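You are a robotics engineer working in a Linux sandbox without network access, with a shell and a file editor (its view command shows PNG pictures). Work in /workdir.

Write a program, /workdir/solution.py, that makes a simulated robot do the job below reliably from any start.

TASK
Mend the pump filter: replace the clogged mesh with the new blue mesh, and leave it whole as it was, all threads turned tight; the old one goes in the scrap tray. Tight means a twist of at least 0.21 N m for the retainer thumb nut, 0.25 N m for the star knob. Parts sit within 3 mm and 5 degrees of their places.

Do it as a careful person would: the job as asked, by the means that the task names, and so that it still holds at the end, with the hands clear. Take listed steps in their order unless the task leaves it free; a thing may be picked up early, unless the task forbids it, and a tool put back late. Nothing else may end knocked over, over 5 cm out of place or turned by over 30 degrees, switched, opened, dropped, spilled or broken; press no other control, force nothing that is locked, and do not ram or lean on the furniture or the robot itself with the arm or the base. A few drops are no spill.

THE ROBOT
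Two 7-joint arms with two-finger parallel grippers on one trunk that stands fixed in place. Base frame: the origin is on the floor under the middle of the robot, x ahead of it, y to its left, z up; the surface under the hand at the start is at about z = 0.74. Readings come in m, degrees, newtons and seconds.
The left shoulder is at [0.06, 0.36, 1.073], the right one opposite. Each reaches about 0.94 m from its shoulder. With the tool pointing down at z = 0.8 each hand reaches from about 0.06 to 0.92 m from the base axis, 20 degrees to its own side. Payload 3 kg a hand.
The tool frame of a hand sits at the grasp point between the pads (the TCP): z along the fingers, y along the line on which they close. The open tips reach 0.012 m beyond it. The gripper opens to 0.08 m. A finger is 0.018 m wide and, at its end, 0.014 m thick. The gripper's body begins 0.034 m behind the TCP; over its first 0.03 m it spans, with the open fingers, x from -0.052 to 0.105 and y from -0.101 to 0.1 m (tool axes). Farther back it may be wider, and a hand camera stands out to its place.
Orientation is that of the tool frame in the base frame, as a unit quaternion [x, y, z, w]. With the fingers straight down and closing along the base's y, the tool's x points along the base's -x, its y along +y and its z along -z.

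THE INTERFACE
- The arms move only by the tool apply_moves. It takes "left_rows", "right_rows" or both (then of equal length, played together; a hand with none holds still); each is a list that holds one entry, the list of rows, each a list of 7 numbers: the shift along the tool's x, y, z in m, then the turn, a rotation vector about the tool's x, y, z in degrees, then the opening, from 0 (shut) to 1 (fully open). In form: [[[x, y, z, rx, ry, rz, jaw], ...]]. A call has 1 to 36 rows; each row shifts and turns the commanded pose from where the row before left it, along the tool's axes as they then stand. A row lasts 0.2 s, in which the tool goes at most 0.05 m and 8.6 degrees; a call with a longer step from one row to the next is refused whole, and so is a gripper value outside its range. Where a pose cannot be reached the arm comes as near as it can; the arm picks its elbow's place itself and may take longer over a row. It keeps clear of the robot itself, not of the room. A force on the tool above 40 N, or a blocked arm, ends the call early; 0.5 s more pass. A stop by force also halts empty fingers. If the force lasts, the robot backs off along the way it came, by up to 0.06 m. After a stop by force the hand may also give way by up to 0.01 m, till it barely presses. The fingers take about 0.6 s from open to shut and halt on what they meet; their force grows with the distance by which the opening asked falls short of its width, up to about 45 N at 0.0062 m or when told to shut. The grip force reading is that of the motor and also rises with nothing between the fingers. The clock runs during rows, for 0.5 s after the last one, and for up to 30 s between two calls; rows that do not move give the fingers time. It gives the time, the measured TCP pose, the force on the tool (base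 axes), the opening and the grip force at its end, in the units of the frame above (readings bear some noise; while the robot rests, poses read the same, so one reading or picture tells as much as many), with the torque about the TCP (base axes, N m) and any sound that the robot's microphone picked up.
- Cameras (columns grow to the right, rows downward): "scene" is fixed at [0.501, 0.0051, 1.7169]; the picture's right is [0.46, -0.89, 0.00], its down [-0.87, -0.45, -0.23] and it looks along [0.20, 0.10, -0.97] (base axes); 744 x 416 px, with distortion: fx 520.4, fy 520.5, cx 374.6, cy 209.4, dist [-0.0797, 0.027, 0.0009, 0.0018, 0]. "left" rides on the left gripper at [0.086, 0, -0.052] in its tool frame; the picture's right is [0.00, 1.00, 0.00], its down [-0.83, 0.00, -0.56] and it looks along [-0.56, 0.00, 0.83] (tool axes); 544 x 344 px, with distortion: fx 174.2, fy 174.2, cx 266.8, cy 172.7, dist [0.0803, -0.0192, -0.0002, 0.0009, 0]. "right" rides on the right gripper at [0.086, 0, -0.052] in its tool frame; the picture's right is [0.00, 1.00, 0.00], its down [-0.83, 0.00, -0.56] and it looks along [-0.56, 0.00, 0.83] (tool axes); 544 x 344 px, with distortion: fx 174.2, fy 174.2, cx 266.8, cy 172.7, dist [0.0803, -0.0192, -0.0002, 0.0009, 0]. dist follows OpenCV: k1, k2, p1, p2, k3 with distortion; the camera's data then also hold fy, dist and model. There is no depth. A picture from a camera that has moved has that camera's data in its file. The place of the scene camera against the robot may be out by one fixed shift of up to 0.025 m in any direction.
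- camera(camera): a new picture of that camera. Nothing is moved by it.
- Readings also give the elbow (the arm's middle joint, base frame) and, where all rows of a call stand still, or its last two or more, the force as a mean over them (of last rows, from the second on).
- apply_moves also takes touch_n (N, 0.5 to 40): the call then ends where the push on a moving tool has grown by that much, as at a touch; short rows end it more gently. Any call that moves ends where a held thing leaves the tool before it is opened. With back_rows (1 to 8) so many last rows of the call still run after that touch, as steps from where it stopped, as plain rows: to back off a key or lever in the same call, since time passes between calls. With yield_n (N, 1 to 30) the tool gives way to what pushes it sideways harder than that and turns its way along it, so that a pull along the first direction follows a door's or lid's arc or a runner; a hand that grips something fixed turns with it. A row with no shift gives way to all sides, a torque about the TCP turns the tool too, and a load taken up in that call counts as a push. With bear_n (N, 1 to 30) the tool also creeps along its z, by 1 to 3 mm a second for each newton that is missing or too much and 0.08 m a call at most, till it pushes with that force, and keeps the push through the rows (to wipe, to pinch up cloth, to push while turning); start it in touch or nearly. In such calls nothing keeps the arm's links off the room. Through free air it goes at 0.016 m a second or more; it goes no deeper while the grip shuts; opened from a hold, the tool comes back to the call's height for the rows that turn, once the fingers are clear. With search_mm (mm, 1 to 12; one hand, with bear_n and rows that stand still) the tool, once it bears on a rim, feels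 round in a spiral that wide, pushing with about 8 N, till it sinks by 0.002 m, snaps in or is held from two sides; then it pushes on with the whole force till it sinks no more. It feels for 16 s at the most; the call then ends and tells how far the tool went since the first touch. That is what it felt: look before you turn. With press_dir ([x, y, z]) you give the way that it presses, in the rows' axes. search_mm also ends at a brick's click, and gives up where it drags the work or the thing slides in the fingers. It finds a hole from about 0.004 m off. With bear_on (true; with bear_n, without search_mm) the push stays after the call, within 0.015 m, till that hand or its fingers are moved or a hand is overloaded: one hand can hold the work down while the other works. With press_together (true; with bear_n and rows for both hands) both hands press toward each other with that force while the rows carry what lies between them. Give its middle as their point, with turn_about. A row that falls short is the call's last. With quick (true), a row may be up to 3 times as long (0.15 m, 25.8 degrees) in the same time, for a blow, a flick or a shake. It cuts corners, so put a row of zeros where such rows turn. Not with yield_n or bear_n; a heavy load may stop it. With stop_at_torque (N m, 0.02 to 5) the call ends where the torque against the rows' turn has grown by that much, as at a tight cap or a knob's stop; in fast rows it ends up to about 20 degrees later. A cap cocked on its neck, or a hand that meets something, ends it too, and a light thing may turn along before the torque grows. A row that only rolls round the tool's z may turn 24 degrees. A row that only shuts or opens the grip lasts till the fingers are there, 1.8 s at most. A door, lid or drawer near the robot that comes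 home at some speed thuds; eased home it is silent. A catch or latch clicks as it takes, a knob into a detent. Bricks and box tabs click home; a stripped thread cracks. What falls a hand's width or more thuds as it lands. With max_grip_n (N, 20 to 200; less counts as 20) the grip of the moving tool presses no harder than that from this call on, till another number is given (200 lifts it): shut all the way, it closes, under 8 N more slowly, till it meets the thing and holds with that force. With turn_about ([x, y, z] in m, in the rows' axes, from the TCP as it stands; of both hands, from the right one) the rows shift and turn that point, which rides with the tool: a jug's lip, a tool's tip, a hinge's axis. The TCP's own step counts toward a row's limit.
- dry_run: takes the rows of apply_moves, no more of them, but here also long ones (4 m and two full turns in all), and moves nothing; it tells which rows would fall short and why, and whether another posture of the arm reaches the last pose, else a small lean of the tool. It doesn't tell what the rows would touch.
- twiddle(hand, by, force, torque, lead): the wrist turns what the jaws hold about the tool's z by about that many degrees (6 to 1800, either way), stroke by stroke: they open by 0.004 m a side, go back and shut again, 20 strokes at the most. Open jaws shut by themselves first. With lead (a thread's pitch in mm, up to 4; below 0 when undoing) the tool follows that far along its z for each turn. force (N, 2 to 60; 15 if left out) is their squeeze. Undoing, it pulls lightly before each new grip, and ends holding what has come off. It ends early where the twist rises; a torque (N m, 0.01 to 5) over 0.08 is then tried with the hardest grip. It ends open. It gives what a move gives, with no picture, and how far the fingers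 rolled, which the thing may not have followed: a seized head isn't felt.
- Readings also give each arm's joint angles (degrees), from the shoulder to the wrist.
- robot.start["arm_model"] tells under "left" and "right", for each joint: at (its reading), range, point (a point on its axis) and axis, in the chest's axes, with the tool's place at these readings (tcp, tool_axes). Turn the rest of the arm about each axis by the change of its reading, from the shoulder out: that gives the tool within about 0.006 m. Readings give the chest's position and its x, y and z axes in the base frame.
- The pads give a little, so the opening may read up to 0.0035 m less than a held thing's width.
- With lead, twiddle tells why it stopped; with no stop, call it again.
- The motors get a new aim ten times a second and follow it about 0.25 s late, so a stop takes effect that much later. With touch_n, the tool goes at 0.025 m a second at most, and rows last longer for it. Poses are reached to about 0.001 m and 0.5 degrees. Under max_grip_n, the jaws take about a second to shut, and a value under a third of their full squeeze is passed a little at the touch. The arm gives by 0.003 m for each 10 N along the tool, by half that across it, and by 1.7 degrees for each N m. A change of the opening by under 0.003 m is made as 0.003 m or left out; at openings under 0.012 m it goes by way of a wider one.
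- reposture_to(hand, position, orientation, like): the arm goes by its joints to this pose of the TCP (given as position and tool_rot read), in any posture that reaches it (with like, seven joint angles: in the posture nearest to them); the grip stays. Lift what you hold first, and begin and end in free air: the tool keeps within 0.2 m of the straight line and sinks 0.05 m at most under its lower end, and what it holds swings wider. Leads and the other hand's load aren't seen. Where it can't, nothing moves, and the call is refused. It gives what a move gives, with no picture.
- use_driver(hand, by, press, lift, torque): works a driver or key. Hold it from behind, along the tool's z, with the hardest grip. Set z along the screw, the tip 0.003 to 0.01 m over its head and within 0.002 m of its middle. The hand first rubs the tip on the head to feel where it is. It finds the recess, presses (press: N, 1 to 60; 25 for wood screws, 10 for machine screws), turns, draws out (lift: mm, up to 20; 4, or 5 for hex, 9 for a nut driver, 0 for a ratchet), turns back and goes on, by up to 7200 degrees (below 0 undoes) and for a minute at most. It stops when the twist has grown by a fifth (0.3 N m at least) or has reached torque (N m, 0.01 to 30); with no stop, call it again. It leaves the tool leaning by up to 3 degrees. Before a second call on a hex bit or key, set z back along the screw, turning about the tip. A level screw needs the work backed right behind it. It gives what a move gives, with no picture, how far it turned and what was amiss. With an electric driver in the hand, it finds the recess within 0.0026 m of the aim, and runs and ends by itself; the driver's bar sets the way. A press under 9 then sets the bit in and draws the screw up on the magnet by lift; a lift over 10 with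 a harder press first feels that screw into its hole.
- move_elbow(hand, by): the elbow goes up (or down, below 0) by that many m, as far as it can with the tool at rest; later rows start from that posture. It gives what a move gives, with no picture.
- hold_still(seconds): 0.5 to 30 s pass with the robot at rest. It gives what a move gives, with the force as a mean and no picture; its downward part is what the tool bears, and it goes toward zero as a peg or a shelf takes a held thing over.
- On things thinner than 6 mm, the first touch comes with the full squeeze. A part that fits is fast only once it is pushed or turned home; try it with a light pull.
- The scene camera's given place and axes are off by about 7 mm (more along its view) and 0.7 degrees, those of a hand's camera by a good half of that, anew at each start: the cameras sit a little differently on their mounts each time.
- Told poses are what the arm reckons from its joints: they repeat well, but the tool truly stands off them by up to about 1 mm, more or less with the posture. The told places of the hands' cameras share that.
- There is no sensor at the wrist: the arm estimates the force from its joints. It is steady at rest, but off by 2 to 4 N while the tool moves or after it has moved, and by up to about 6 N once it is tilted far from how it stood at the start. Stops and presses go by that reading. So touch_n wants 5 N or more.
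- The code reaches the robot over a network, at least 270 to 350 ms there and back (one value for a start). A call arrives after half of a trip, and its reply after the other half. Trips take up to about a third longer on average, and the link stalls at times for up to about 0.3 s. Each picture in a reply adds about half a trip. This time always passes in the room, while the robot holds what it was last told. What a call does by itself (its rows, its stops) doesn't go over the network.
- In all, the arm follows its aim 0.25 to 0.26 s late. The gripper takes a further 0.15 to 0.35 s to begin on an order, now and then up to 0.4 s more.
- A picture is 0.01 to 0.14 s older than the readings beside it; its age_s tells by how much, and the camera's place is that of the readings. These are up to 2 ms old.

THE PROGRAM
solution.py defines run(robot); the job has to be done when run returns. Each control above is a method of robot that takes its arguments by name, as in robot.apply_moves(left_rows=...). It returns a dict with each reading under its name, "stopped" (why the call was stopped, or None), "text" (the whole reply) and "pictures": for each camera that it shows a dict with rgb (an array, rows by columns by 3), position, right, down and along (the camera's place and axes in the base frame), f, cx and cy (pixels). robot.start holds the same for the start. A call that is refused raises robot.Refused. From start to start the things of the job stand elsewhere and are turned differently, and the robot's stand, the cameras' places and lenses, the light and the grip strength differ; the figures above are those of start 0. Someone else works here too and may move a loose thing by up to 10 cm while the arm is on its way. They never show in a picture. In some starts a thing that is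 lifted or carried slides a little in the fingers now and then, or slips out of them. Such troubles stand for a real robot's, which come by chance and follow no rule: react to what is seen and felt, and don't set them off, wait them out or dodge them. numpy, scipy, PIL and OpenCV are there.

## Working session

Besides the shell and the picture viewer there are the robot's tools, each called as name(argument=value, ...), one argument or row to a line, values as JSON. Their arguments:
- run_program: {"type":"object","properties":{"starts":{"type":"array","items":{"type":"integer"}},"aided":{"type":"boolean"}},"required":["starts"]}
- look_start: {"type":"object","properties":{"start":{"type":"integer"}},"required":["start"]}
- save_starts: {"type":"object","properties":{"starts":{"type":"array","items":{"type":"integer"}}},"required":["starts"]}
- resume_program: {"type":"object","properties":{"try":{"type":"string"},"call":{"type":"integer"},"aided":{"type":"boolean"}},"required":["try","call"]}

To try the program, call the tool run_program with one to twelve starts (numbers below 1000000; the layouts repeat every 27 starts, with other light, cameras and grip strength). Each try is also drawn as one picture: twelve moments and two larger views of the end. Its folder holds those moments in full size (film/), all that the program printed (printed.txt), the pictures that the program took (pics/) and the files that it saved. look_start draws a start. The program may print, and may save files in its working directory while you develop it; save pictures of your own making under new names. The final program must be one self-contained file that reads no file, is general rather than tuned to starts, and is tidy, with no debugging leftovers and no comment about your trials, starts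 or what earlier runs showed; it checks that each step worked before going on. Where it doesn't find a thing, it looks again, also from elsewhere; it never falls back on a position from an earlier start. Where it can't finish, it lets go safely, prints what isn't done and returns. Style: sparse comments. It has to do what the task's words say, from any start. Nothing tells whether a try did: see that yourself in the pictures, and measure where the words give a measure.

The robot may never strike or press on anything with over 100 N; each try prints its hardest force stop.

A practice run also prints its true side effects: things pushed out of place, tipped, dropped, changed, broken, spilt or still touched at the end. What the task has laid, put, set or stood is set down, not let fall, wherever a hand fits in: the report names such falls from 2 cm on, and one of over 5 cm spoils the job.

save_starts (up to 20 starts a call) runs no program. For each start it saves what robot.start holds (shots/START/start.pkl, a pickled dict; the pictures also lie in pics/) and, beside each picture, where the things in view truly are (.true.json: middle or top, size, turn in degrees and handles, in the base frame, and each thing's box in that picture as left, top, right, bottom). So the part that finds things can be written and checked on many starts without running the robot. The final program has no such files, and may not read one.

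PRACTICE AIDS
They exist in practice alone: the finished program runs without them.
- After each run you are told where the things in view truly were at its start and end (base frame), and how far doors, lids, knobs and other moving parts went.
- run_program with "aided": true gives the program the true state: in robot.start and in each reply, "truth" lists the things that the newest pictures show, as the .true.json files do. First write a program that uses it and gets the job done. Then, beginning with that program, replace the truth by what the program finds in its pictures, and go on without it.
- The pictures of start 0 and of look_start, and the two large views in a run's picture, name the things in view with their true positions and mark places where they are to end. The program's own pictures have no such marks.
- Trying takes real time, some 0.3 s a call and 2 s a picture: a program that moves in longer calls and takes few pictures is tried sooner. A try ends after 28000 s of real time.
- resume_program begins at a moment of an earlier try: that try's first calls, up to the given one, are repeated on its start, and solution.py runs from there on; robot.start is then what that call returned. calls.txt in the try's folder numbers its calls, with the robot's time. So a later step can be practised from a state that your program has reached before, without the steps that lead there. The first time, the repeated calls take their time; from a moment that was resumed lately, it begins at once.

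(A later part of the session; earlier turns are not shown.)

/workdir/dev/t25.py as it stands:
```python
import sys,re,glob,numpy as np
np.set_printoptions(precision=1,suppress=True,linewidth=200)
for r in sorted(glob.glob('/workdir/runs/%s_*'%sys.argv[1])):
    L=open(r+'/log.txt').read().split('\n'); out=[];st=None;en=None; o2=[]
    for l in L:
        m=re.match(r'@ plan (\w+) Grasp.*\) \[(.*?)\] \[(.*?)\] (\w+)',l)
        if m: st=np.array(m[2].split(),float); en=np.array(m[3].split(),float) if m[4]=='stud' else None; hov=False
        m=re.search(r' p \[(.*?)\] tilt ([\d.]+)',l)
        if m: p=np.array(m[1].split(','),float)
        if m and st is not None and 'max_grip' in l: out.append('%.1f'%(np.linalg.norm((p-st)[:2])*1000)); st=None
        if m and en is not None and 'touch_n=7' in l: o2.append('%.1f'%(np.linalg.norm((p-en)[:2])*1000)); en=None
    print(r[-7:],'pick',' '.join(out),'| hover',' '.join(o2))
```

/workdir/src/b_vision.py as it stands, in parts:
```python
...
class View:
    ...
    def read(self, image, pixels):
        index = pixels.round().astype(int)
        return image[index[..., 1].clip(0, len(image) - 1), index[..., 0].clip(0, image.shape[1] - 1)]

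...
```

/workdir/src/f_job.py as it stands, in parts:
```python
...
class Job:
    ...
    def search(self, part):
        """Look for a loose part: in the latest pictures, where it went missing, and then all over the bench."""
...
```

run_program(
  starts=[54,55,56,58,61,62,64,67,70,72,73,75],
  aided=true,
)

```text
start 54: the program ran to its end; ended at 788 s after 306 calls; force stops 0; side effects: none; picture: runs/019_start54/film.png
truly, at the start (base frame, m): pump filter block middle [0.72, -0.054, 0.817], turned -112.0 degrees; blue mesh middle [0.751, -0.234, 0.777], turned 110.0 degrees; filter bowl middle [0.72, -0.054, 0.83], turned -112.0 degrees; star knob middle [0.72, -0.054, 0.889], turned -112.0 degrees; scrap top [0.616, 0.223, 0.744], turned -82.0 degrees; scrap tray middle [0.616, 0.223, 0.752], turned -82.0 degrees; parts board middle [0.698, -0.339, 0.75], turned -92.0 degrees
truly, at the end (base frame, m): pump filter block middle [0.718, -0.054, 0.817], turned -111.0 degrees; blue mesh middle [0.718, -0.053, 0.816], turned 127.0 degrees; filter bowl middle [0.717, -0.053, 0.83], turned -126.0 degrees; star knob middle [0.718, -0.054, 0.889], turned -123.0 degrees; clogged mesh middle [0.616, 0.229, 0.773], turned -90.0 degrees; scrap top [0.616, 0.223, 0.744], turned -82.0 degrees; white work shorts middle [0.694, 0.521, 0.773], its own corners (two of the hem, then the upper outer ends) [[0.648, 0.531, 0.741], [0.657, 0.402, 0.741], [0.762, 0.402, 0.746], [0.787, 0.551, 0.742]], the middle of its top edge [0.714, 0.445, 0.741], 18% lying open; scrap tray middle [0.616, 0.223, 0.752], turned -82.0 degrees; parts board middle [0.698, -0.339, 0.75], turned -92.0 degrees
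The filter is mended.

start 55: the program ran to its end; ended at 811 s after 299 calls; force stops 0; side effects: none; picture: runs/019_start55/film.png
truly, at the start (base frame, m): pump filter block middle [0.786, -0.057, 0.817], turned -62.0 degrees; blue mesh middle [0.72, -0.317, 0.777], turned -115.0 degrees; filter bowl middle [0.786, -0.057, 0.83], turned -62.0 degrees; star knob middle [0.786, -0.057, 0.889], turned -62.0 degrees; scrap top [0.754, 0.171, 0.744], turned -86.0 degrees; scrap tray middle [0.754, 0.171, 0.752], turned -86.0 degrees; parts board middle [0.699, -0.406, 0.75], turned -90.0 degrees; white work shorts middle [0.694, 0.471, 0.773], its own corners (two of the hem, then the upper outer ends) [[0.648, 0.481, 0.741], [0.657, 0.352, 0.741], [0.762, 0.352, 0.746], [0.787, 0.501, 0.742]], the middle of its top edge [0.714, 0.395, 0.741], 18% lying open
truly, at the end (base frame, m): pump filter block middle [0.784, -0.057, 0.817], turned -61.0 degrees; blue mesh middle [0.784, -0.056, 0.816], turned 24.0 degrees; filter bowl middle [0.783, -0.057, 0.83], turned -61.0 degrees; star knob middle [0.784, -0.057, 0.889], turned 142.0 degrees; clogged mesh middle [0.757, 0.18, 0.773], turned -46.0 degrees; scrap top [0.754, 0.171, 0.744], turned -86.0 degrees; white work shorts middle [0.694, 0.471, 0.773], its own corners (two of the hem, then the upper outer ends) [[0.648, 0.481, 0.741], [0.657, 0.352, 0.741], [0.762, 0.352, 0.746], [0.787, 0.501, 0.742]], the middle of its top edge [0.714, 0.395, 0.741], 18% lying open; parts board middle [0.699, -0.406, 0.75], turned -90.0 degrees
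truly, parts that move: battery pack B latch turns from 0 (shut) to 60 (open) degrees: 0 at the start, 0 to 0 on the way, 0 at the end
The filter is mended.

start 56: the program ran to its end; ended at 855 s after 317 calls; force stops 0; side effects: none; picture: runs/019_start56/film.png
truly, at the start (base frame, m): pump filter block middle [0.816, -0.168, 0.817], turned -110.0 degrees; blue mesh middle [0.841, -0.331, 0.777], turned 70.0 degrees; filter bowl middle [0.816, -0.168, 0.83], turned -110.0 degrees; star knob middle [0.816, -0.168, 0.889], turned -110.0 degrees; scrap top [0.831, 0.159, 0.744], turned -109.0 degrees; scrap tray middle [0.831, 0.159, 0.752], turned -109.0 degrees; white work shorts middle [0.744, 0.421, 0.773], its own corners (two of the hem, then the upper outer ends) [[0.698, 0.431, 0.741], [0.707, 0.302, 0.741], [0.812, 0.302, 0.746], [0.837, 0.451, 0.742]], the middle of its top edge [0.764, 0.345, 0.741], 18% lying open; folded work shorts middle [0.75, 0.219, 0.658], turned -89.0 degrees
truly, at the end (base frame, m): pump filter block middle [0.818, -0.173, 0.817], turned -102.0 degrees; blue mesh middle [0.818, -0.172, 0.816], turned 87.0 degrees; filter bowl middle [0.817, -0.172, 0.83], turned -106.0 degrees; star knob middle [0.818, -0.173, 0.889], turned -13.0 degrees; clogged mesh middle [0.811, 0.133, 0.773], turned -83.0 degrees; scrap top [0.831, 0.159, 0.744], turned -109.0 degrees; white work shorts middle [0.744, 0.421, 0.773], its own corners (two of the hem, then the upper outer ends) [[0.698, 0.431, 0.741], [0.707, 0.302, 0.741], [0.812, 0.302, 0.746], [0.837, 0.451, 0.742]], the middle of its top edge [0.764, 0.345, 0.741], 18% lying open
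truly, parts that move: battery pack A latch turns from 0 (shut) to 60 (open) degrees: 0 at the start, 0 to 0 on the way, 0 at the end
thumb nut: the fingers missed the thumb nut
The filter is mended.

start 58: the program ran to its end; ended at 780 s after 298 calls; force stops 0; side effects: none; picture: runs/019_start58/film.png
truly, at the start (base frame, m): pump filter block middle [0.737, -0.12, 0.817], turned -63.0 degrees; blue mesh middle [0.803, -0.338, 0.777], turned -70.0 degrees; filter bowl middle [0.737, -0.12, 0.83], turned -63.0 degrees; star knob middle [0.737, -0.12, 0.889], turned -63.0 degrees; scrap top [0.76, 0.114, 0.744], turned -107.0 degrees; parts board middle [0.78, -0.446, 0.75], turned -87.0 degrees
truly, at the end (base frame, m): pump filter block middle [0.736, -0.12, 0.817], turned -63.0 degrees; blue mesh middle [0.737, -0.12, 0.816], turned -53.0 degrees; filter bowl middle [0.737, -0.12, 0.83], turned -138.0 degrees; star knob middle [0.736, -0.12, 0.889], turned -54.0 degrees; clogged mesh middle [0.765, 0.12, 0.773], turned -47.0 degrees; scrap top [0.76, 0.114, 0.744], turned -107.0 degrees; white work shorts middle [0.744, 0.421, 0.773], its own corners (two of the hem, then the upper outer ends) [[0.698, 0.431, 0.741], [0.707, 0.302, 0.741], [0.812, 0.302, 0.746], [0.837, 0.451, 0.742]], the middle of its top edge [0.764, 0.345, 0.741], 18% lying open
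The filter is mended.

start 61: the program ran to its end; ended at 831 s after 317 calls; force stops 1, the hardest at 40 N; side effects: none; picture: runs/019_start61/film.png
truly, at the start (base frame, m): pump filter block middle [0.773, -0.02, 0.817], turned -56.0 degrees; blue mesh middle [0.678, -0.266, 0.777], turned -178.0 degrees; filter bowl middle [0.773, -0.02, 0.83], turned -56.0 degrees; star knob middle [0.773, -0.02, 0.889], turned -56.0 degrees; scrap top [0.695, 0.247, 0.744], turned -70.0 degrees; scrap tray middle [0.695, 0.247, 0.752], turned -70.0 degrees; white work shorts middle [0.694, 0.521, 0.773], its own corners (two of the hem, then the upper outer ends) [[0.648, 0.531, 0.741], [0.657, 0.402, 0.741], [0.762, 0.402, 0.746], [0.787, 0.551, 0.742]], the middle of its top edge [0.714, 0.445, 0.741], 18% lying open; parts board middle [0.71, -0.357, 0.75], turned -86.0 degrees
truly, at the end (base frame, m): pump filter block middle [0.768, -0.022, 0.817], turned -55.0 degrees; blue mesh middle [0.768, -0.022, 0.816], turned -41.0 degrees; filter bowl middle [0.768, -0.022, 0.83], turned -54.0 degrees; star knob middle [0.768, -0.022, 0.889], turned 97.0 degrees; clogged mesh middle [0.693, 0.245, 0.773], turned -37.0 degrees; scrap top [0.695, 0.247, 0.744], turned -70.0 degrees; white work shorts middle [0.694, 0.521, 0.773], its own corners (two of the hem, then the upper outer ends) [[0.648, 0.531, 0.741], [0.657, 0.402, 0.741], [0.762, 0.402, 0.746], [0.787, 0.551, 0.742]], the middle of its top edge [0.714, 0.445, 0.741], 18% lying open; parts board middle [0.71, -0.357, 0.75], turned -86.0 degrees
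truly, parts that move: battery pack A latch turns from 0 (shut) to 60 (open) degrees: 0 at the start, 0 to 0 on the way, 0 at the end
retainer: stopped in row 15 (right hand): the force on the tool passed its limit at 40 N (the readings are from after the stop); the commanded pose is now the measured one
The filter is mended.

start 62: the program ran to its end; ended at 874 s after 322 calls; force stops 0; side effects: none; picture: runs/019_start62/film.png
truly, at the start (base frame, m): pump filter block middle [0.769, 0.009, 0.817], turned -41.0 degrees; blue mesh middle [0.796, -0.231, 0.777], turned 174.0 degrees; filter bowl middle [0.769, 0.009, 0.83], turned -41.0 degrees; star knob middle [0.769, 0.009, 0.889], turned -41.0 degrees; scrap top [0.84, 0.232, 0.744], turned -57.0 degrees; parts board middle [0.818, -0.305, 0.75], turned -77.0 degrees; scrap tray middle [0.84, 0.232, 0.752], turned -57.0 degrees
truly, at the end (base frame, m): pump filter block middle [0.766, 0.006, 0.817], turned -42.0 degrees; filter bowl middle [0.766, 0.006, 0.83], turned -42.0 degrees; star knob middle [0.766, 0.006, 0.889], turned 75.0 degrees; clogged mesh middle [0.84, 0.232, 0.773], turned -24.0 degrees; scrap top [0.84, 0.232, 0.744], turned -57.0 degrees
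The filter is mended.

start 64: the program ran to its end; ended at 874 s after 338 calls; force stops 0; side effects: none; picture: runs/019_start64/film.png
truly, at the start (base frame, m): pump filter block middle [0.791, -0.027, 0.817], turned -49.0 degrees; blue mesh middle [0.695, -0.259, 0.777], turned 65.0 degrees; filter bowl middle [0.791, -0.027, 0.83], turned -49.0 degrees; star knob middle [0.791, -0.027, 0.889], turned -49.0 degrees; scrap top [0.811, 0.275, 0.744], turned -113.0 degrees
truly, at the end (base frame, m): pump filter block middle [0.79, -0.028, 0.817], turned -50.0 degrees; filter bowl middle [0.79, -0.029, 0.83], turned -51.0 degrees; star knob middle [0.79, -0.028, 0.889], turned -39.0 degrees; clogged mesh middle [0.812, 0.275, 0.773], turned -27.0 degrees; scrap top [0.811, 0.275, 0.744], turned -113.0 degrees
star knob: the star knob slipped out of the fingers
The filter is mended.

start 67: the program ran to its end; ended at 869 s after 317 calls; force stops 0; side effects: none; picture: runs/019_start67/film.png
truly, at the start (base frame, m): pump filter block middle [0.723, -0.001, 0.817], turned -36.0 degrees; blue mesh middle [0.666, -0.246, 0.777], turned 55.0 degrees; filter bowl middle [0.723, -0.001, 0.83], turned -36.0 degrees; star knob middle [0.723, -0.001, 0.889], turned -36.0 degrees; scrap top [0.854, 0.293, 0.744], turned -88.0 degrees; parts board middle [0.766, -0.273, 0.75], turned -96.0 degrees
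truly, at the end (base frame, m): pump filter block middle [0.722, 0.0, 0.817], turned -37.0 degrees; filter bowl middle [0.723, 0.0, 0.83], turned -36.0 degrees; star knob middle [0.722, 0.0, 0.889], turned -99.0 degrees; clogged mesh middle [0.869, 0.294, 0.773], turned -12.0 degrees; scrap top [0.854, 0.293, 0.744], turned -88.0 degrees
truly, parts that move: battery pack C latch turns from 0 (shut) to 60 (open) degrees: -0 at the start, -0 to -0 on the way, -0 at the end; battery pack B latch turns from 0 (shut) to 60 (open) degrees: 0 at the start, 0 to 0 on the way, 0 at the end
The filter is mended.

start 70: the program ran to its end; ended at 888 s after 328 calls; force stops 0; side effects: none; picture: runs/019_start70/film.png
truly, at the start (base frame, m): pump filter block middle [0.797, -0.074, 0.817], turned -119.0 degrees; blue mesh middle [0.821, -0.363, 0.777], turned 35.0 degrees; filter bowl middle [0.797, -0.074, 0.83], turned -119.0 degrees; star knob middle [0.797, -0.074, 0.889], turned -119.0 degrees; scrap top [0.913, 0.147, 0.744], turned -105.0 degrees
truly, at the end (base frame, m): pump filter block middle [0.8, -0.076, 0.817], turned -94.0 degrees; filter bowl middle [0.8, -0.076, 0.83], turned 67.0 degrees; star knob middle [0.8, -0.076, 0.889], turned 180.0 degrees; clogged mesh middle [0.92, 0.151, 0.773], turned -80.0 degrees; scrap top [0.913, 0.147, 0.744], turned -105.0 degrees
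The filter is mended.

start 72: the program ran to its end; ended at 784 s after 301 calls; force stops 0; side effects: none; picture: runs/019_start72/film.png
truly, at the start (base frame, m): pump filter block middle [0.796, -0.135, 0.817], turned -65.0 degrees; blue mesh middle [0.854, -0.351, 0.777], turned -94.0 degrees; filter bowl middle [0.796, -0.135, 0.83], turned -65.0 degrees; star knob middle [0.796, -0.135, 0.889], turned -65.0 degrees; scrap top [0.738, 0.138, 0.744], turned -57.0 degrees; scrap tray middle [0.738, 0.138, 0.752], turned -57.0 degrees; parts board middle [0.781, -0.458, 0.75], turned -97.0 degrees; white work shorts middle [0.744, 0.421, 0.773], its own corners (two of the hem, then the upper outer ends) [[0.698, 0.431, 0.741], [0.707, 0.302, 0.741], [0.812, 0.302, 0.746], [0.837, 0.451, 0.742]], the middle of its top edge [0.764, 0.345, 0.741], 18% lying open
truly, at the end (base frame, m): pump filter block middle [0.795, -0.136, 0.817], turned -64.0 degrees; blue mesh middle [0.794, -0.135, 0.816], turned -76.0 degrees; filter bowl middle [0.794, -0.135, 0.83], turned -57.0 degrees; star knob middle [0.795, -0.136, 0.889], turned 156.0 degrees; clogged mesh middle [0.748, 0.136, 0.773], turned -43.0 degrees; scrap top [0.738, 0.138, 0.744], turned -57.0 degrees; white work shorts middle [0.744, 0.421, 0.773], its own corners (two of the hem, then the upper outer ends) [[0.698, 0.431, 0.741], [0.707, 0.302, 0.741], [0.812, 0.302, 0.746], [0.837, 0.451, 0.742]], the middle of its top edge [0.764, 0.345, 0.741], 18% lying open
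truly, parts that move: battery pack A latch turns from 0 (shut) to 60 (open) degrees: 0 at the start, 0 to 0 on the way, 0 at the end
The filter is mended.

start 73: the program ran to its end; ended at 815 s after 310 calls; force stops 0; side effects: none; picture: runs/019_start73/film.png
truly, at the start (base frame, m): pump filter block middle [0.744, -0.058, 0.817], turned -65.0 degrees; blue mesh middle [0.578, -0.341, 0.777], turned -86.0 degrees; filter bowl middle [0.744, -0.058, 0.83], turned -65.0 degrees; star knob middle [0.744, -0.058, 0.889], turned -65.0 degrees; scrap top [0.832, 0.164, 0.744], turned -76.0 degrees; parts board middle [0.718, -0.361, 0.75], turned -74.0 degrees; white work shorts middle [0.694, 0.471, 0.773], its own corners (two of the hem, then the upper outer ends) [[0.648, 0.481, 0.741], [0.657, 0.352, 0.741], [0.762, 0.352, 0.746], [0.787, 0.501, 0.742]], the middle of its top edge [0.714, 0.395, 0.741], 18% lying open
truly, at the end (base frame, m): pump filter block middle [0.739, -0.058, 0.817], turned -61.0 degrees; filter bowl middle [0.739, -0.059, 0.83], turned -63.0 degrees; star knob middle [0.739, -0.058, 0.889], turned 59.0 degrees; clogged mesh middle [0.835, 0.172, 0.773], turned -46.0 degrees; scrap top [0.832, 0.164, 0.744], turned -76.0 degrees; white work shorts middle [0.694, 0.471, 0.773], its own corners (two of the hem, then the upper outer ends) [[0.648, 0.481, 0.741], [0.657, 0.352, 0.741], [0.762, 0.352, 0.746], [0.787, 0.501, 0.742]], the middle of its top edge [0.714, 0.395, 0.741], 18% lying open; parts board middle [0.718, -0.361, 0.75], turned -74.0 degrees
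truly, parts that move: battery pack A latch turns from 0 (shut) to 60 (open) degrees: 0 at the start, 0 to 0 on the way, 0 at the end
The filter is mended.

start 75: the program ran to its end; ended at 864 s after 318 calls; force stops 0; side effects: none; picture: runs/019_start75/film.png
truly, at the start (base frame, m): pump filter block middle [0.693, 0.037, 0.817], turned -40.0 degrees; blue mesh middle [0.559, -0.209, 0.769], turned 136.0 degrees; filter bowl middle [0.693, 0.037, 0.83], turned -40.0 degrees; star knob middle [0.693, 0.037, 0.889], turned -40.0 degrees; scrap top [0.623, 0.242, 0.744], turned -88.0 degrees; scrap tray middle [0.623, 0.242, 0.752], turned -88.0 degrees; parts board middle [0.733, -0.253, 0.75], turned -93.0 degrees; white work shorts middle [0.694, 0.571, 0.773], its own corners (two of the hem, then the upper outer ends) [[0.648, 0.581, 0.741], [0.657, 0.452, 0.741], [0.761, 0.453, 0.746], [0.787, 0.601, 0.742]], the middle of its top edge [0.714, 0.495, 0.741], 18% lying open
truly, at the end (base frame, m): pump filter block middle [0.691, 0.041, 0.817], turned -44.0 degrees; blue mesh middle [0.691, 0.042, 0.816], turned -93.0 degrees; filter bowl middle [0.691, 0.041, 0.83], turned 13.0 degrees; star knob middle [0.691, 0.041, 0.889], turned -96.0 degrees; clogged mesh middle [0.623, 0.24, 0.773], turned -28.0 degrees; scrap top [0.623, 0.242, 0.744], turned -88.0 degrees; scrap tray middle [0.623, 0.242, 0.752], turned -88.0 degrees; white work shorts middle [0.694, 0.571, 0.773], its own corners (two of the hem, then the upper outer ends) [[0.648, 0.581, 0.741], [0.657, 0.452, 0.741], [0.761, 0.453, 0.746], [0.787, 0.601, 0.742]], the middle of its top edge [0.714, 0.495, 0.741], 18% lying open
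truly, parts that move: battery pack A latch turns from 0 (shut) to 60 (open) degrees: 0 at the start, 0 to 0 on the way, 0 at the end
The filter is mended.
```

```bash
cd /workdir && cat dev/v.py | head -30; python3 dev/v.py 019_start70 find 'truth pump|^block|@ plan' | cut -c1-200 | head -70
```

```text
import sys,re
# v.py RUN from to [all] : log lines between call numbers;  v.py RUN find WORD
ls=open(f'/workdir/runs/{sys.argv[1]}/log.txt').read().split('\n')
KEEP=('filter block','mesh','filter bowl','star knob','retainer')
n=0
for l in ls:
    m=re.match(r'#(\d+)',l)
    if m: n=int(m.group(1))
    if l.startswith('   truth') and not any(k in l for k in KEEP): continue
    l=l.replace('np.float64','').replace('Grasp(lean=','G(').replace('height=','').replace('inset=','').replace('fits_stud=','')
    if sys.argv[2]=='find':
        if re.search(sys.argv[3],l): print(n,l[:170])
    elif int(sys.argv[2])<=n<=int(sys.argv[3]):
        if len(sys.argv)>4:
            l=re.sub(r' \[\d+\] t',' t',l); l=re.sub(r' STOP .*',' STOP',l); print(l[:185].replace(', ',' '))
        elif not m and not l.startswith('   >>'): print(n,l[:150])
0    truth pump filter block [0.797, -0.074, 0.817] yaw -119.0 tilt 0
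9 block [ 0.7983 -0.074 ] 60.8 score 0.94 moved 10.2
19 block [ 0.7982 -0.0742] 60.8 score 0.95 moved 0.2
19 @ plan right G(0, 0.0065, 0, True, endwise=False, tips_to=None) [ 0.7982 -0.0742  0.896 ] [ 0.7612 -0.2101  0.756 ] bench
62    truth pump filter block [0.798, -0.075, 0.817] yaw -107.0 tilt 0
70 block [ 0.8001 -0.0746] 73.1 score 0.96 moved 1.9
70 @ plan right G(-12, 0.032, 0, True, endwise=False, tips_to=None) [ 0.8001 -0.0746  0.8625] [ 0.7357 -0.4363  0.8295] bench
84 block [ 0.8    -0.0743] 73.0 score 0.93 moved 0.3
84 @ plan right G(0, 0.008, 0, True, endwise=False, tips_to=None) [ 0.8    -0.0743  0.87  ] [ 0.8354 -0.2127  0.755 ] bench
127    truth pump filter block [0.799, -0.074, 0.817] yaw -96.0 tilt 0
135 block [ 0.8013 -0.0735] 83.6 score 0.92 moved 1.5
135 @ plan right G(0, 0.0108, 0, True, endwise=False, tips_to=None) [ 0.8013 -0.0735  0.8608] [ 0.8387 -0.488   0.7638] bench
151 block [ 0.8011 -0.0737] 83.8 score 0.93 moved 0.3
151 @ plan left G(42, 0.018, 0.003, True, endwise=False, tips_to=None) [ 0.7994 -0.0727  0.8362] [0.918  0.1525 0.7932] tray
171 @ plan right G(42, 0.018, 0.003, True, endwise=False, tips_to=None) [ 0.8217 -0.3595  0.7968] [ 0.7992 -0.0744  0.8362] stud
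186 block [ 0.8017 -0.0736] 83.8 score 0.94 moved 0.6
190 @ plan right G(0, 0.0108, 0, True, endwise=False, tips_to=None) [ 0.8413 -0.49    0.7638] [ 0.8017 -0.0736  0.8608] stud
203 block [ 0.8016 -0.0735] 83.7 score 0.96 moved 0.1
207 @ plan right G(0, 0.008, 0, True, endwise=False, tips_to=None) [ 0.837 -0.212  0.755] [ 0.8016 -0.0735  0.87  ] stud
249    truth pump filter block [0.801, -0.076, 0.817] yaw -95.0 tilt 0
251 block [ 0.8027 -0.0749] 84.4 score 0.93 moved 1.7
257 @ plan right G(-12, 0.032, 0, True, endwise=False, tips_to=None) [ 0.7363 -0.4344  0.829 ] [ 0.8027 -0.0749  0.8625] stud
273 block [ 0.803  -0.0755] 84.5 score 0.96 moved 0.7
277 @ plan right G(0, 0.0065, 0, True, endwise=False, tips_to=None) [ 0.7629 -0.2089  0.7557] [ 0.803  -0.0755  0.896 ] stud
317    truth pump filter block [0.8, -0.076, 0.817] yaw -94.0 tilt 0
319 block [ 0.8016 -0.0751] 85.8 score 0.93 moved 1.5
```

```bash
cd /workdir && for s in 56 61 64; do echo == $s; grep -n "MISHAP" runs/019_start$s/log.txt | cut -c1-200; done; python3 dev/t25.py 019 | cut -c1-220
```

```text
== 56
311:@ MISHAP thumb nut the fingers missed the thumb nut
== 61
290:@ MISHAP retainer stopped in row 15 (right hand): the force on the tool passed its limit at 40 N (the readings are from after the stop); the commanded pose is now the measured one
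== 64
428:@ MISHAP star knob the star knob slipped out of the fingers
start54 pick 0.7 0.8 0.3 0.4 0.9 0.0 0.9 0.1 0.1 0.4 | hover 0.5 0.8 0.4 0.8 0.5
start55 pick 0.7 0.6 0.4 0.4 0.3 0.3 0.4 0.5 0.9 0.2 | hover 0.5 0.1 0.9 0.5 0.6
start56 pick 0.9 1.1 1.1 0.5 0.6 0.3 0.4 0.1 0.7 0.4 0.6 | hover 0.4 0.2 0.5 0.4 0.4
start58 pick 0.8 0.2 0.4 1.0 0.8 0.2 0.8 0.3 0.5 0.0 | hover 0.5 0.2 0.3 0.1 0.3
start61 pick 0.4 0.4 0.8 0.2 0.4 0.7 0.6 0.2 0.4 0.3 0.1 | hover 0.8 0.6 0.6 0.7 0.5 0.4
start62 pick 0.4 0.8 1.1 0.2 0.6 0.6 0.3 0.4 0.4 0.5 0.6 | hover 0.3 0.3 0.1 0.6 0.7
start64 pick 0.2 0.7 0.8 1.2 0.6 0.2 0.3 0.4 0.4 0.4 0.4 0.3 | hover 0.8 0.4 0.5 0.2 0.3
start67 pick 0.5 0.3 0.6 0.6 0.4 1.0 0.4 0.4 1.0 0.6 | hover 1.1 1.1 0.4 0.6 0.2
start70 pick 1.5 0.4 1.3 0.3 0.9 0.9 0.4 0.3 0.6 0.1 | hover 1.0 0.7 0.6 0.8 0.4
start72 pick 0.5 0.5 0.3 0.5 0.7 0.6 0.7 0.9 0.9 0.9 | hover 1.3 0.4 0.4 0.2 0.3
start73 pick 1.2 0.5 1.6 0.5 0.4 0.6 0.3 0.4 0.4 0.1 | hover 0.9 0.1 0.4 0.3 0.1
start75 pick 1.2 1.2 1.5 1.2 0.9 0.2 0.5 0.4 0.8 0.4 | hover 1.1 0.5 0.4 0.4 0.3
```

```bash
cd /workdir && python3 dev/v.py 019_start70 19 36 a; echo; python3 dev/v.py 019_start70 84 98 a
```

```text
#19 picture right
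block [ 0.7982 -0.0742] 60.8 score 0.95 moved 0.2
on stud star knob -0.5 mm over seat [0.0951 0.4299] score 0.84
@ bring star knob bench [ 0.7982 -0.0742  0.8895] [0. 0. 1.]
@ plan right G(0 0.0065 0 True endwise=False tips_to=None) [ 0.7982 -0.0742  0.896 ] [ 0.7612 -0.2101  0.756 ] bench
#20 t 52.8 12 rows r  p [0.7981 -0.074 0.9184] tilt 0.1 F [-0.8 0.7 0.1] Tz 0.03 w 0.055 g 0.0 q [4 72 98] 
#21 t 54.6 5 rows r touch_n=8 p [0.7978 -0.0742 0.895] tilt 0.2 F [-1.1 0.3 2.4] Tz 0.21 w 0.055 g 0.1 q [4 69 98] 
#22 t 56.6 1 rows r max_grip_n=200 p [0.7967 -0.0742 0.8948] tilt 0.2 F [-8.2 -2.6 3.8] Tz 0.13 w 0.0406 g 41.2 q [4 69 98] 
#23 t 59.9 12 rows r bear_n=15 p [0.7962 -0.0747 0.8949] tilt 0.3 F [-16.0 -4.7 13.5] Tz -0.05 w 0.0401 g 41.1 q [-5 70 32] 
#24 t 62.6 4 rows r  p [0.7981 -0.0741 0.8864] tilt 0.2 F [-2.9 1.0 -0.1] Tz -0.02 w 0.0551 g 0.0 q [5 68 98] 
#25 t 63.7 1 rows r  p [0.7964 -0.0743 0.893] tilt 0.3 F [-1.6 1.0 -0.5] Tz 0.07 w 0.0551 g 0.0 q [5 70 98] 
#26 t 64.7 1 rows r  p [0.7983 -0.0737 0.8963] tilt 0.2 F [-1.7 0.4 -0.7] Tz -0.04 w 0.0551 g 0.0 q [5 70 98] 
#27 t 66.5 1 rows r max_grip_n=200 p [0.7971 -0.0737 0.8964] tilt 0.3 F [-10.1 -1.9 0.6] Tz 0.04 w 0.0409 g 40.4 q [5 69 98] 
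#28 t 70.0 13 rows r  p [0.7991 -0.0755 0.8971] tilt 0.3 F [-2.6 -4.2 2.4] Tz -0.09 w 0.0409 g 41.6 q [-32 74 -190] 
#29 t 74.0 14 rows r  p [0.7992 -0.0739 0.897] tilt 0.3 F [-2.3 1.8 0.1] Tz -0.02 w 0.055 g 0.1 q [6 71 98] 
#30 t 75.1 1 rows r  p [0.7989 -0.0735 0.8973] tilt 0.2 F [-2.7 -0.2 0.8] Tz 0.08 w 0.055 g 0.2 q [6 70 98] 
#31 t 77.0 1 rows r max_grip_n=200 p [0.7975 -0.0734 0.8969] tilt 0.3 F [-5.4 0.1 1.8] Tz 0.11 w 0.0408 g 40.4 q [6 69 98] 
#32 t 80.5 13 rows r  p [0.7972 -0.0699 0.8983] tilt 0.4 F [1.6 8.5 -1.9] Tz -0.09 w 0.0407 g 40.2 q [-31 73 -190] 
#33 t 85.2 14 rows r  p [0.7985 -0.0732 0.899] tilt 0.3 F [-1.5 0.0 0.6] Tz -0.01 w 0.0547 g 0.2 q [8 70 97] 
#34 t 86.2 1 rows r  p [0.7982 -0.0744 0.8982] tilt 0.2 F [-1.9 2.7 1.6] Tz -0.01 w 0.0547 g 0.0 q [8 69 97] 
#35 t 88.2 1 rows r max_grip_n=200 p [0.7971 -0.0743 0.8977] tilt 0.3 F [-9.3 -1.1 1.6] Tz -0.05 w 0.0404 g 41.1 q [8 69 97] 
#36 t 91.7 13 rows r  p [0.7968 -0.0731 0.8986] tilt 0.4 F [-6.8 2.9 1.4] Tz 0.04 w 0.0401 g 39.5 q [-29 73 -191] 

#84 picture right
block [ 0.8    -0.0743] 73.0 score 0.93 moved 0.3
on stud thumb nut -1.6 mm over seat [ 0.2581 -0.0283] score 0.60
@ bring thumb nut bench [ 0.8    -0.0743  0.862 ] [0. 0. 1.]
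@ plan right G(0 0.008 0 True endwise=False tips_to=None) [ 0.8    -0.0743  0.87  ] [ 0.8354 -0.2127  0.755 ] bench
#85 t 207.7 4 rows r  p [0.8008 -0.0744 0.9184] tilt 0.3 F [-1.6 0.9 1.0] Tz -0.05 w 0.0413 g 0.1 q [8 72 97] 
#86 t 210.6 10 rows r touch_n=8 p [0.8003 -0.0741 0.8695] tilt 0.3 F [-2.3 0.3 1.8] Tz 0.06 w 0.0413 g 0.1 q [9 68 97] 
#87 t 212.0 1 rows r max_grip_n=200 p [0.7987 -0.0743 0.8693] tilt 0.1 F [-8.6 -1.0 2.5] Tz -0.07 w 0.027 g 40.5 q [9 68 97] 
#88 t 215.3 12 rows r bear_n=15 p [0.7997 -0.077 0.8705] tilt 0.1 F [-15.8 -6.2 13.5] Tz -0.06 w 0.0264 g 40.8 q [-1 68 30] 
#89 t 218.7 4 rows r  p [0.8003 -0.0742 0.8619] tilt 0.2 F [-1.8 0.7 -0.7] Tz 0.06 w 0.0414 g 0.0 q [9 68 97] 
#90 t 219.7 1 rows r  p [0.7999 -0.0767 0.8686] tilt 0.2 F [-1.8 0.4 -0.6] Tz 0.05 w 0.0414 g 0.1 q [9 68 96] 
#91 t 220.8 1 rows r  p [0.8002 -0.0742 0.8707] tilt 0.2 F [-2.1 -0.3 0.1] Tz -0.03 w 0.0414 g 0.1 q [9 68 97] 
#92 t 222.2 1 rows r max_grip_n=200 p [0.8 -0.0742 0.8705] tilt 0.2 F [-3.0 -0.6 0.6] Tz -0.05 w 0.0268 g 41.0 q [9 68 97] 
#93 t 225.7 13 rows r  p [0.802 -0.0761 0.8718] tilt 0.3 F [6.0 1.1 0.2] Tz -0.08 w 0.0266 g 40.9 q [-30 71 -191] 
#94 t 230.6 14 rows r  p [0.8004 -0.0747 0.8713] tilt 0.3 F [-0.8 0.3 -0.3] Tz -0.02 w 0.0418 g 0.0 q [10 69 97] 
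#95 t 231.6 1 rows r  p [0.8004 -0.0745 0.8721] tilt 0.1 F [1.4 0.4 0.3] Tz -0.01 w 0.0418 g 0.1 q [10 69 96] 
#96 t 233.6 1 rows r max_grip_n=200 p [0.8004 -0.0741 0.8719] tilt 0.3 F [1.1 -0.9 2.0] Tz 0.0 w 0.0266 g 41.2 q [10 68 97] 
#97 t 237.1 13 rows r  p [0.8024 -0.0754 0.8731] tilt 0.6 F [5.1 -1.0 -0.7] Tz 0.01 w 0.0265 g 39.8 q [-29 71 -191] 
#98 t 242.0 14 rows r  p [0.7999 -0.0739 0.8729] tilt 0.2 F [-0.9 2.0 0.2] Tz 0.1 w 0.0415 g 0.0 q [11 68 97] 
```

```bash
cd /workdir && sed -n 285,325p runs/019_start56/log.txt | grep -v "truth" | sed -E 's/ \[[0-9]+\] t/ t/; s/, / /g' | cut -c1-200; echo; sed -n 262,300p runs/019_start61/log.txt | sed -E 's/ \[[0-9]+\] t/ t/; s/, / /g' | cut -c1-200
```

```text
in hand retainer [ 0.8199 -0.1692  0.9123]
hover block [ 0.2156 -0.5843] score 0.97
#180 t 446.2 3 rows r touch_n=7 p [0.8191 -0.1694 0.9124] tilt 0.2 F [0.6 0.1 1.9] Tz -0.06 w 0.0288 g 23.1 q [-1 69 1] 
#181 t 450.3 15 rows r touch_n=6.5 p [0.82 -0.1695 0.8613] tilt 0.2 F [0.7 0.2 1.8] Tz -0.18 w 0.0288 g 23.9 q [-1 64 1] STOP stopped in row 15 (right hand): the force on the tool change
put on stud retainer height 0.5
#182 t 451.8 1 rows r  p [0.8189 -0.1692 0.8611] tilt 0.2 F [0.7 1.1 1.4] Tz -0.16 w 0.043 g 0.1 q [-1 64 1] 
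#183 t 453.5 4 rows r  p [0.8195 -0.1693 0.9442] tilt 0.2 F [-0.2 -0.4 1.4] Tz -0.15 w 0.043 g 0.2 q [-2 72 -4] 
#184 picture right
#185 t 456.2 6 rows r  p [0.8191 -0.1688 0.944] tilt 0.2 F [0.1 0.2 0.8] Tz 0.08 w 0.043 g 0.2 q [9 72 82] 
#186 picture right
block [ 0.8196 -0.1699] 77.0 score 0.93 moved 0.4
on stud retainer -0.1 mm over seat [-0.5331  0.5164] score 0.79
@ bring retainer stud [ 0.8196 -0.1699  0.85  ] [0. 0. 1.]
#187 t 459.8 10 rows r  p [0.6835 -0.4181 0.8216] tilt 0.1 F [0.1 0.6 1.0] Tz 0.04 w 0.043 g 0.1 q [16 37 75] 
#188 picture right
examine thumb nut [ 0.6835 -0.418   0.7549] [0. 0. 1.] scores [0.92 0.92 0.79 0.6 ]
#189 t 463.4 8 rows r  p [0.6836 -0.4183 0.8221] tilt 0.1 F [0.4 -0.2 0.8] Tz -0.17 w 0.043 g 0.1 q [0 36 -5] 
#190 picture right
examine thumb nut [ 0.6836 -0.4182  0.7549] [0. 0. 1.] scores [0.92 0.92 0.69 0.5 ]
@ bring thumb nut stud [ 0.6836 -0.4182  0.7549] [0. 0. 1.]
@ plan right Grasp(lean=0 height=0.008 inset=0 fits_stud=True endwise=False tips_to=None) [ 0.6836 -0.4182  0.7629] [ 0.8196 -0.1699  0.87  ] stud
#191 t 468.1 6 rows r  p [0.6836 -0.4179 0.7857] tilt 0.3 F [0.3 1.2 0.7] Tz 0.02 w 0.043 g 0.1 q [-8 33 -40] 
#192 t 469.9 5 rows r touch_n=8 p [0.6835 -0.4179 0.7628] tilt 0.3 F [-0.3 1.1 1.6] Tz -0.07 w 0.043 g 0.1 q [-8 31 -39] 
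#193 t 471.9 1 rows r max_grip_n=200 p [0.6835 -0.4182 0.7629] tilt 0.3 F [0.1 0.9 1.1] Tz -0.08 w 0.0 g 26.4 q [-9 31 -39] 
@ MISHAP thumb nut the fingers missed the thumb nut
#194 t 473.5 1 rows r  p [0.6835 -0.4182 0.7629] tilt 0.3 F [0.1 0.9 1.1] Tz -0.08 w 0.0461 g 0.1 q [-9 31 -39] 
#195 t 476.4 10 rows r  p [0.8196 -0.1706 0.9449] tilt 0.3 F [-0.5 0.1 1.2] Tz -0.17 w 0.0461 g 0.0 q [-12 73 -46] 
#196 picture right
#197 t 479.1 6 rows r  p [0.8195 -0.1687 0.9431] tilt 0.2 F [0.2 -0.4 0.2] Tz 0.06 w 0.0461 g 0.1 q [-23 74 -132] 
#198 picture right
block [ 0.8193 -0.1695] 77.0 score 0.89 moved 0.5
#199 t 482.6 10 rows r  p [0.6832 -0.4171 0.8218] tilt 0.1 F [-0.5 0.1 0.3] Tz -0.07 w 0.0461 g 0.1 q [-20 38 -127] 
#200 picture right
examine thumb nut [ 0.7171 -0.3875  0.7616] [-0.2325 -0.9726  0.    ] scores [-0.01  0.44  0.4   0.39]
search thumb nut [([0.729 -0.486 0.755] 1 np.float64(0.85)) ([0.729 -0.486 0.76] -1 np.float64(0.8)) ([0.878 0.111 0.754] 0 np.float64(0.7)) ([0.894 0.152 0.757] 0 np.float64(0.67))]
#201 t 489.2 3 rows r  p [0.7286 -0.4851 0.8218] tilt 0.3 F [-0.3 0.1 1.3] Tz -0.14 w 0.0461 g 0.1 q [-19 45 -129] 
#202 picture right
examine thumb nut [ 0.7292 -0.4862  0.755 ] [0. 0. 1.] scores [0.92 0.92 0.73 0.61]

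#167 t 409.0 1 rows r  p [0.7685 -0.0216 0.836] tilt 41.9 F [1.0 0.9 0.5] Tz -0.28 w 0.0415 g 0.1 q [-55 -5 -130] 
#168 t 412.0 10 rows r  p [0.7703 -0.0215 0.9437] tilt 0.3 F [-0.2 -0.9 -0.6] Tz -0.05 w 0.0415 g 0.2 q [-29 77 -175] 
#169 picture right
   truth blue mesh [0.771 -0.021 0.816] yaw -42.0 tilt 0
#170 t 415.0 8 rows r  p [0.7713 -0.0212 0.9442] tilt 0.0 F [0.2 -0.1 0.1] Tz 0.11 w 0.0415 g 0.0 q [-18 75 -89] 
#171 picture right
block [ 0.7704 -0.022 ] -55.7 score 0.94 moved 0.2
on stud blue mesh -0.5 mm over seat [-0.5396 -0.3609] score 0.72
@ bring blue mesh stud [ 0.7704 -0.022   0.816 ] [0. 0. 1.]
#172 t 419.0 12 rows r  p [0.6189 -0.3802 0.8179] tilt 0.3 F [-0.4 -1.3 0.7] Tz 0.04 w 0.0415 g 0.0 q [-13 29 -86] 
#173 picture right
examine retainer [ 0.6187 -0.3805  0.7531] [0. 0. 1.] scores [0.92 0.92 0.53 0.37]
#174 t 422.5 8 rows r  p [0.6188 -0.3804 0.8179] tilt 0.3 F [-0.6 -0.9 0.0] Tz 0.06 w 0.0415 g 0.1 q [-29 32 -166] 
#175 picture right
examine retainer [ 0.6186 -0.3805  0.7532] [0. 0. 1.] scores [0.93 0.94 0.39 0.35]
@ bring retainer stud [ 0.6186 -0.3805  0.7532] [0. 0. 1.]
@ plan right Grasp(lean=0 height=0.0108 inset=0 fits_stud=True endwise=False tips_to=None) [ 0.6186 -0.3805  0.764 ] [ 0.7704 -0.022   0.8608] stud
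#176 t 426.4 6 rows r  p [0.6192 -0.38 0.7843] tilt 0.2 F [-0.5 0.1 0.1] Tz 0.14 w 0.0466 g 0.1 q [-22 27 -120] 
#177 t 428.3 5 rows r touch_n=8 p [0.6193 -0.3801 0.7635] tilt 0.2 F [-0.2 -0.6 0.3] Tz -0.05 w 0.0466 g 0.0 q [-24 26 -119] 
#178 t 430.6 1 rows r max_grip_n=30 p [0.6192 -0.3804 0.7639] tilt 0.1 F [-0.3 -0.4 0.6] Tz -0.05 w 0.0307 g 24.8 q [-24 26 -119] 
#179 t 436.1 23 rows r  p [0.7708 -0.0223 0.9225] tilt 0.3 F [0.5 -0.9 0.4] Tz 0.12 w 0.0307 g 24.3 q [-31 74 -169] 
#180 picture right
   truth mesh retainer [0.77 -0.022 0.912] yaw -72.0 tilt 0
in hand retainer [ 0.7709 -0.0223  0.9117]
hover block [ 0.3531 -0.441 ] score 0.89
#181 t 438.1 3 rows r touch_n=7 p [0.7708 -0.0216 0.9126] tilt 0.3 F [-0.5 0.1 0.3] Tz -0.1 w 0.0307 g 25.0 q [-31 74 -170] 
#182 t 442.1 15 rows r touch_n=6.5 p [0.7707 -0.0211 0.8611] tilt 0.1 F [0.1 -0.1 -0.9] Tz 0.09 w 0.0308 g 24.7 q [-32 69 -169] STOP stopped in row 15 (right hand): the force on the tool passed
   >> stopped in row 15 (right hand): the force on the tool passed its limit at 40 N (the readings are from after the stop); the commanded pose is now the measured one
@ MISHAP retainer stopped in row 15 (right hand): the force on the tool passed its limit at 40 N (the readings are from after the stop); the commanded pose is now the measured one
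#183 t 445.5 13 rows r touch_n=13 p [0.7711 -0.0207 0.9221] tilt 0.2 F [0.1 0.0 -1.3] Tz 0.13 w 0.0307 g 24.7 q [-31 74 -170] 
draw up 0.06169997838848107 False rose 61.0 [0.1 0.0 -1.3]
#184 t 450.5 21 rows r  p [0.6195 -0.3809 0.7933] tilt 0.1 F [0.7 -0.1 -0.2] Tz 0.11 w 0.0307 g 25.4 q [-22 28 -120] 
#185 picture right
   truth mesh retainer [0.62 -0.381 0.783] yaw -144.0 tilt 0
in hand retainer [ 0.6195 -0.3809  0.7825]
#186 t 454.1 10 rows r touch_n=6.5 p [0.619 -0.3806 0.764] tilt 0.1 F [-0.3 -1.3 1.3] Tz 0.06 w 0.0307 g 24.9 q [-24 26 -119] STOP stopped in row 10 (right hand): the force on the tool change
put down retainer height -0.0
#187 t 455.5 1 rows r  p [0.619 -0.3806 0.7639] tilt 0.1 F [-0.4 -1.1 0.4] Tz 0.16 w 0.0448 g 0.1 q [-24 26 -119] 
#188 t 458.9 12 rows r  p [0.7707 -0.0212 0.9435] tilt 0.2 F [-0.1 -0.7 0.4] Tz 0.11 w 0.0448 g 0.0 q [-25 76 -131] 
```

```bash
cd /workdir && cat > dev/t30.py <<'E'
import sys,re,glob,numpy as np
def vec(l,k): return np.array(eval(re.search(k+r' (\[[^\]]*\])',l).group(1)))
for d in sorted(sum([glob.glob(f'runs/{r}_start*') for r in sys.argv[1:]],[])):
    ls=open(d+'/log.txt').read().split('\n')
    calls=[(i,l) for i,l in enumerate(ls) if l.startswith('#') and ' p [' in l]
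    blocks=[(i,np.array([float(x) for x in re.findall(r'-?\d+\.?\d*',l)[:3]])) for i,l in enumerate(ls) if l.startswith('block [')]
    out=d[5:]
    for k,(i,l) in enumerate(calls):
        if 'bear_n=' in l and 'search' not in l:
            b0=[b for j,b in blocks if j<i][-1]; b1=[b for j,b in blocks if j>i][0]
            pre,g=calls[k-2][1],calls[k-1][1]
            F0=vec(pre,'F')
            out+=' | grip dp %4.1f %4.1f F %5.1f %5.1f; end F %5.1f %5.1f %4.1f; blk %4.1f mm %5.1f'%(*(vec(g,' p')-vec(pre,' p'))[:2]*1e3,*(vec(g,'F')-F0)[:2],*(vec(l,'F')-F0),np.linalg.norm(b1[:2]-b0[:2])*1e3,(b1[2]-b0[2]+90)%180-90)
    print(out)
E
python3 dev/t30.py 015 019
```

```text
015_start30 | grip dp -1.1 -0.1 F  -1.1   1.0; end F  -8.2   1.8 16.4; blk  1.1 mm   0.9 | grip dp -0.4  0.1 F  -2.4   0.3; end F  -6.9   1.9 14.0; blk  0.1 mm  -0.1
015_start36 | grip dp -1.5 -0.3 F  -8.0  -1.8; end F -14.6  -4.7 17.0; blk  1.4 mm   0.9 | grip dp -2.0  0.0 F  -7.3  -2.1; end F -17.6  -8.1 17.2; blk  1.2 mm   1.5
015_start38 | grip dp  0.7  0.3 F   1.1   0.5; end F   4.2  -0.4 14.3; blk  4.2 mm   5.7 | grip dp  0.2  0.1 F   0.8   0.2; end F  -1.4   1.0 15.8; blk  0.6 mm   2.3
015_start39 | grip dp -0.9 -0.3 F  -4.7  -2.7; end F  -8.4  -0.8 14.5; blk  0.4 mm   0.1 | grip dp -0.5  0.0 F  -0.8  -2.1; end F -10.7  -3.2 17.3; blk  0.6 mm   0.0
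015_start41 | grip dp -0.3  0.0 F  -2.1  -1.1; end F -10.1  -6.9 12.9; blk  4.2 mm   0.3 | grip dp -1.0 -0.2 F  -2.2  -2.4; end F -10.8  -6.2 13.4; blk  1.3 mm   0.0
015_start42 | grip dp -0.8  0.0 F  -4.0   0.8; end F  -9.7  -2.5 15.0; blk  0.5 mm   0.3 | grip dp -1.2  0.2 F  -3.3   0.3; end F  -9.9  -2.5 16.1; blk  0.3 mm  -0.1
015_start44 | grip dp -0.5 -0.1 F   1.8   0.3; end F  -9.8  -3.4 12.1; blk  0.1 mm   0.0 | grip dp -1.0 -0.2 F  -2.8  -1.7; end F -12.1  -7.0 16.5; blk  0.4 mm   0.0
015_start47 | grip dp  0.2  0.1 F   2.5   0.8; end F  -5.9  -5.5 14.0; blk  0.3 mm   0.2 | grip dp  0.8  0.2 F   2.0   1.0; end F -10.6  -5.4 12.4; blk  2.3 mm  -0.2
015_start49 | grip dp -1.5 -0.6 F  -5.3  -2.1; end F  -9.2  -4.8 13.5; blk  0.7 mm   0.1 | grip dp -1.5 -0.4 F  -5.8  -1.6; end F -13.1  -3.0 13.5; blk  0.5 mm  -0.1
015_start50 | grip dp -1.0  0.0 F  -5.2  -0.3; end F -12.6  -4.1 16.7; blk  0.4 mm   0.1 | grip dp -0.3  0.1 F  -0.3  -0.2; end F -14.8  -3.1 15.6; blk  0.8 mm   0.1
015_start52 | grip dp  0.4  0.1 F   0.1   0.4; end F  -4.7   0.6 16.4; blk  0.3 mm   0.1 | grip dp  0.2  0.0 F  -0.1  -0.1; end F  -6.1  -1.3 13.6; blk  0.1 mm  -0.1
015_start53 | grip dp  0.3  0.1 F   3.1   0.7; end F   3.2   1.7 11.1; blk  1.3 mm  -0.8 | grip dp -0.1  0.3 F   0.1   0.3; end F  -4.8  -1.3 13.3; blk  0.2 mm   0.0
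019_start54 | grip dp -0.1  0.0 F  -2.2  -0.7; end F  -9.3  -5.8 14.4; blk  0.1 mm   0.0 | grip dp  0.3  0.0 F   1.8   0.6; end F -12.3  -6.4 15.4; blk  0.8 mm   0.2
019_start55 | grip dp  0.8 -0.1 F  -0.8  -0.5; end F  -9.1  -3.1 16.6; blk  0.5 mm  -0.2 | grip dp  0.0  0.0 F   0.0   0.1; end F  -7.7  -6.2 17.8; blk  0.4 mm  -0.2
019_start56 | grip dp -0.6  0.2 F  -5.8   0.2; end F -15.4  -5.2 14.0; blk  2.2 mm   2.8 | grip dp -1.2  0.0 F  -6.0  -1.1; end F -15.3  -5.7 13.8; blk  2.5 mm   3.3
019_start58 | grip dp -0.7 -0.2 F  -3.0   0.5; end F  -5.5   1.1 15.1; blk  0.3 mm   0.3 | grip dp -0.5  0.1 F  -2.9   0.0; end F  -9.5  -1.2 13.5; blk  0.2 mm   0.0
019_start61 | grip dp  0.2 -0.5 F   4.7   2.1; end F   0.6   0.3 15.8; blk  1.3 mm   0.1 | grip dp  0.9  0.1 F   5.3   2.4; end F  -1.0  -0.1 11.8; blk  1.2 mm   0.2
019_start62 | grip dp  0.9  0.2 F   4.5   1.1; end F   0.1  -1.8 13.6; blk  0.8 mm   0.2 | grip dp  0.5  0.0 F   5.1   3.5; end F  -8.4   0.3 13.6; blk  1.5 mm   0.3
019_start64 | grip dp -0.4  0.0 F  -5.1  -3.3; end F  -5.5  -2.3 12.2; blk  0.8 mm   0.6 | grip dp -0.5  0.5 F  -3.2   0.0; end F -13.8  -7.3 15.3; blk  0.4 mm   0.0
019_start67 | grip dp -0.6 -0.2 F   1.1   0.2; end F  -9.2  -5.8 15.8; blk  0.3 mm   0.0 | grip dp  0.5 -0.7 F  -0.9  -0.2; end F -12.1  -5.4 13.2; blk  0.3 mm   0.0
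019_start70 | grip dp -1.1  0.0 F  -7.1  -2.9; end F -14.9  -5.0 11.1; blk  1.9 mm  12.3 | grip dp -1.6 -0.2 F  -6.3  -1.3; end F -13.5  -6.5 11.7; blk  1.5 mm  10.6
019_start72 | grip dp  0.4  0.0 F  -2.4  -0.5; end F  -8.0  -4.1 11.3; blk  0.3 mm  -0.2 | grip dp  0.5  0.0 F   4.3   2.0; end F  -6.6  -1.8 16.4; blk  0.3 mm   0.1
019_start73 | grip dp  0.6  0.4 F   2.6   3.3; end F  -4.7   3.0 12.9; blk  2.0 mm   1.3 | grip dp  1.5  0.3 F   4.5   2.8; end F  -3.1   0.0 15.6; blk  0.4 mm   0.0
019_start75 | grip dp -0.8 -0.3 F  -5.8  -3.5; end F  -9.9  -8.3 14.9; blk  1.1 mm  -0.3 | grip dp -1.6 -0.3 F  -4.4  -3.0; end F -14.1  -5.5 16.4; blk  1.7 mm  -0.6
```

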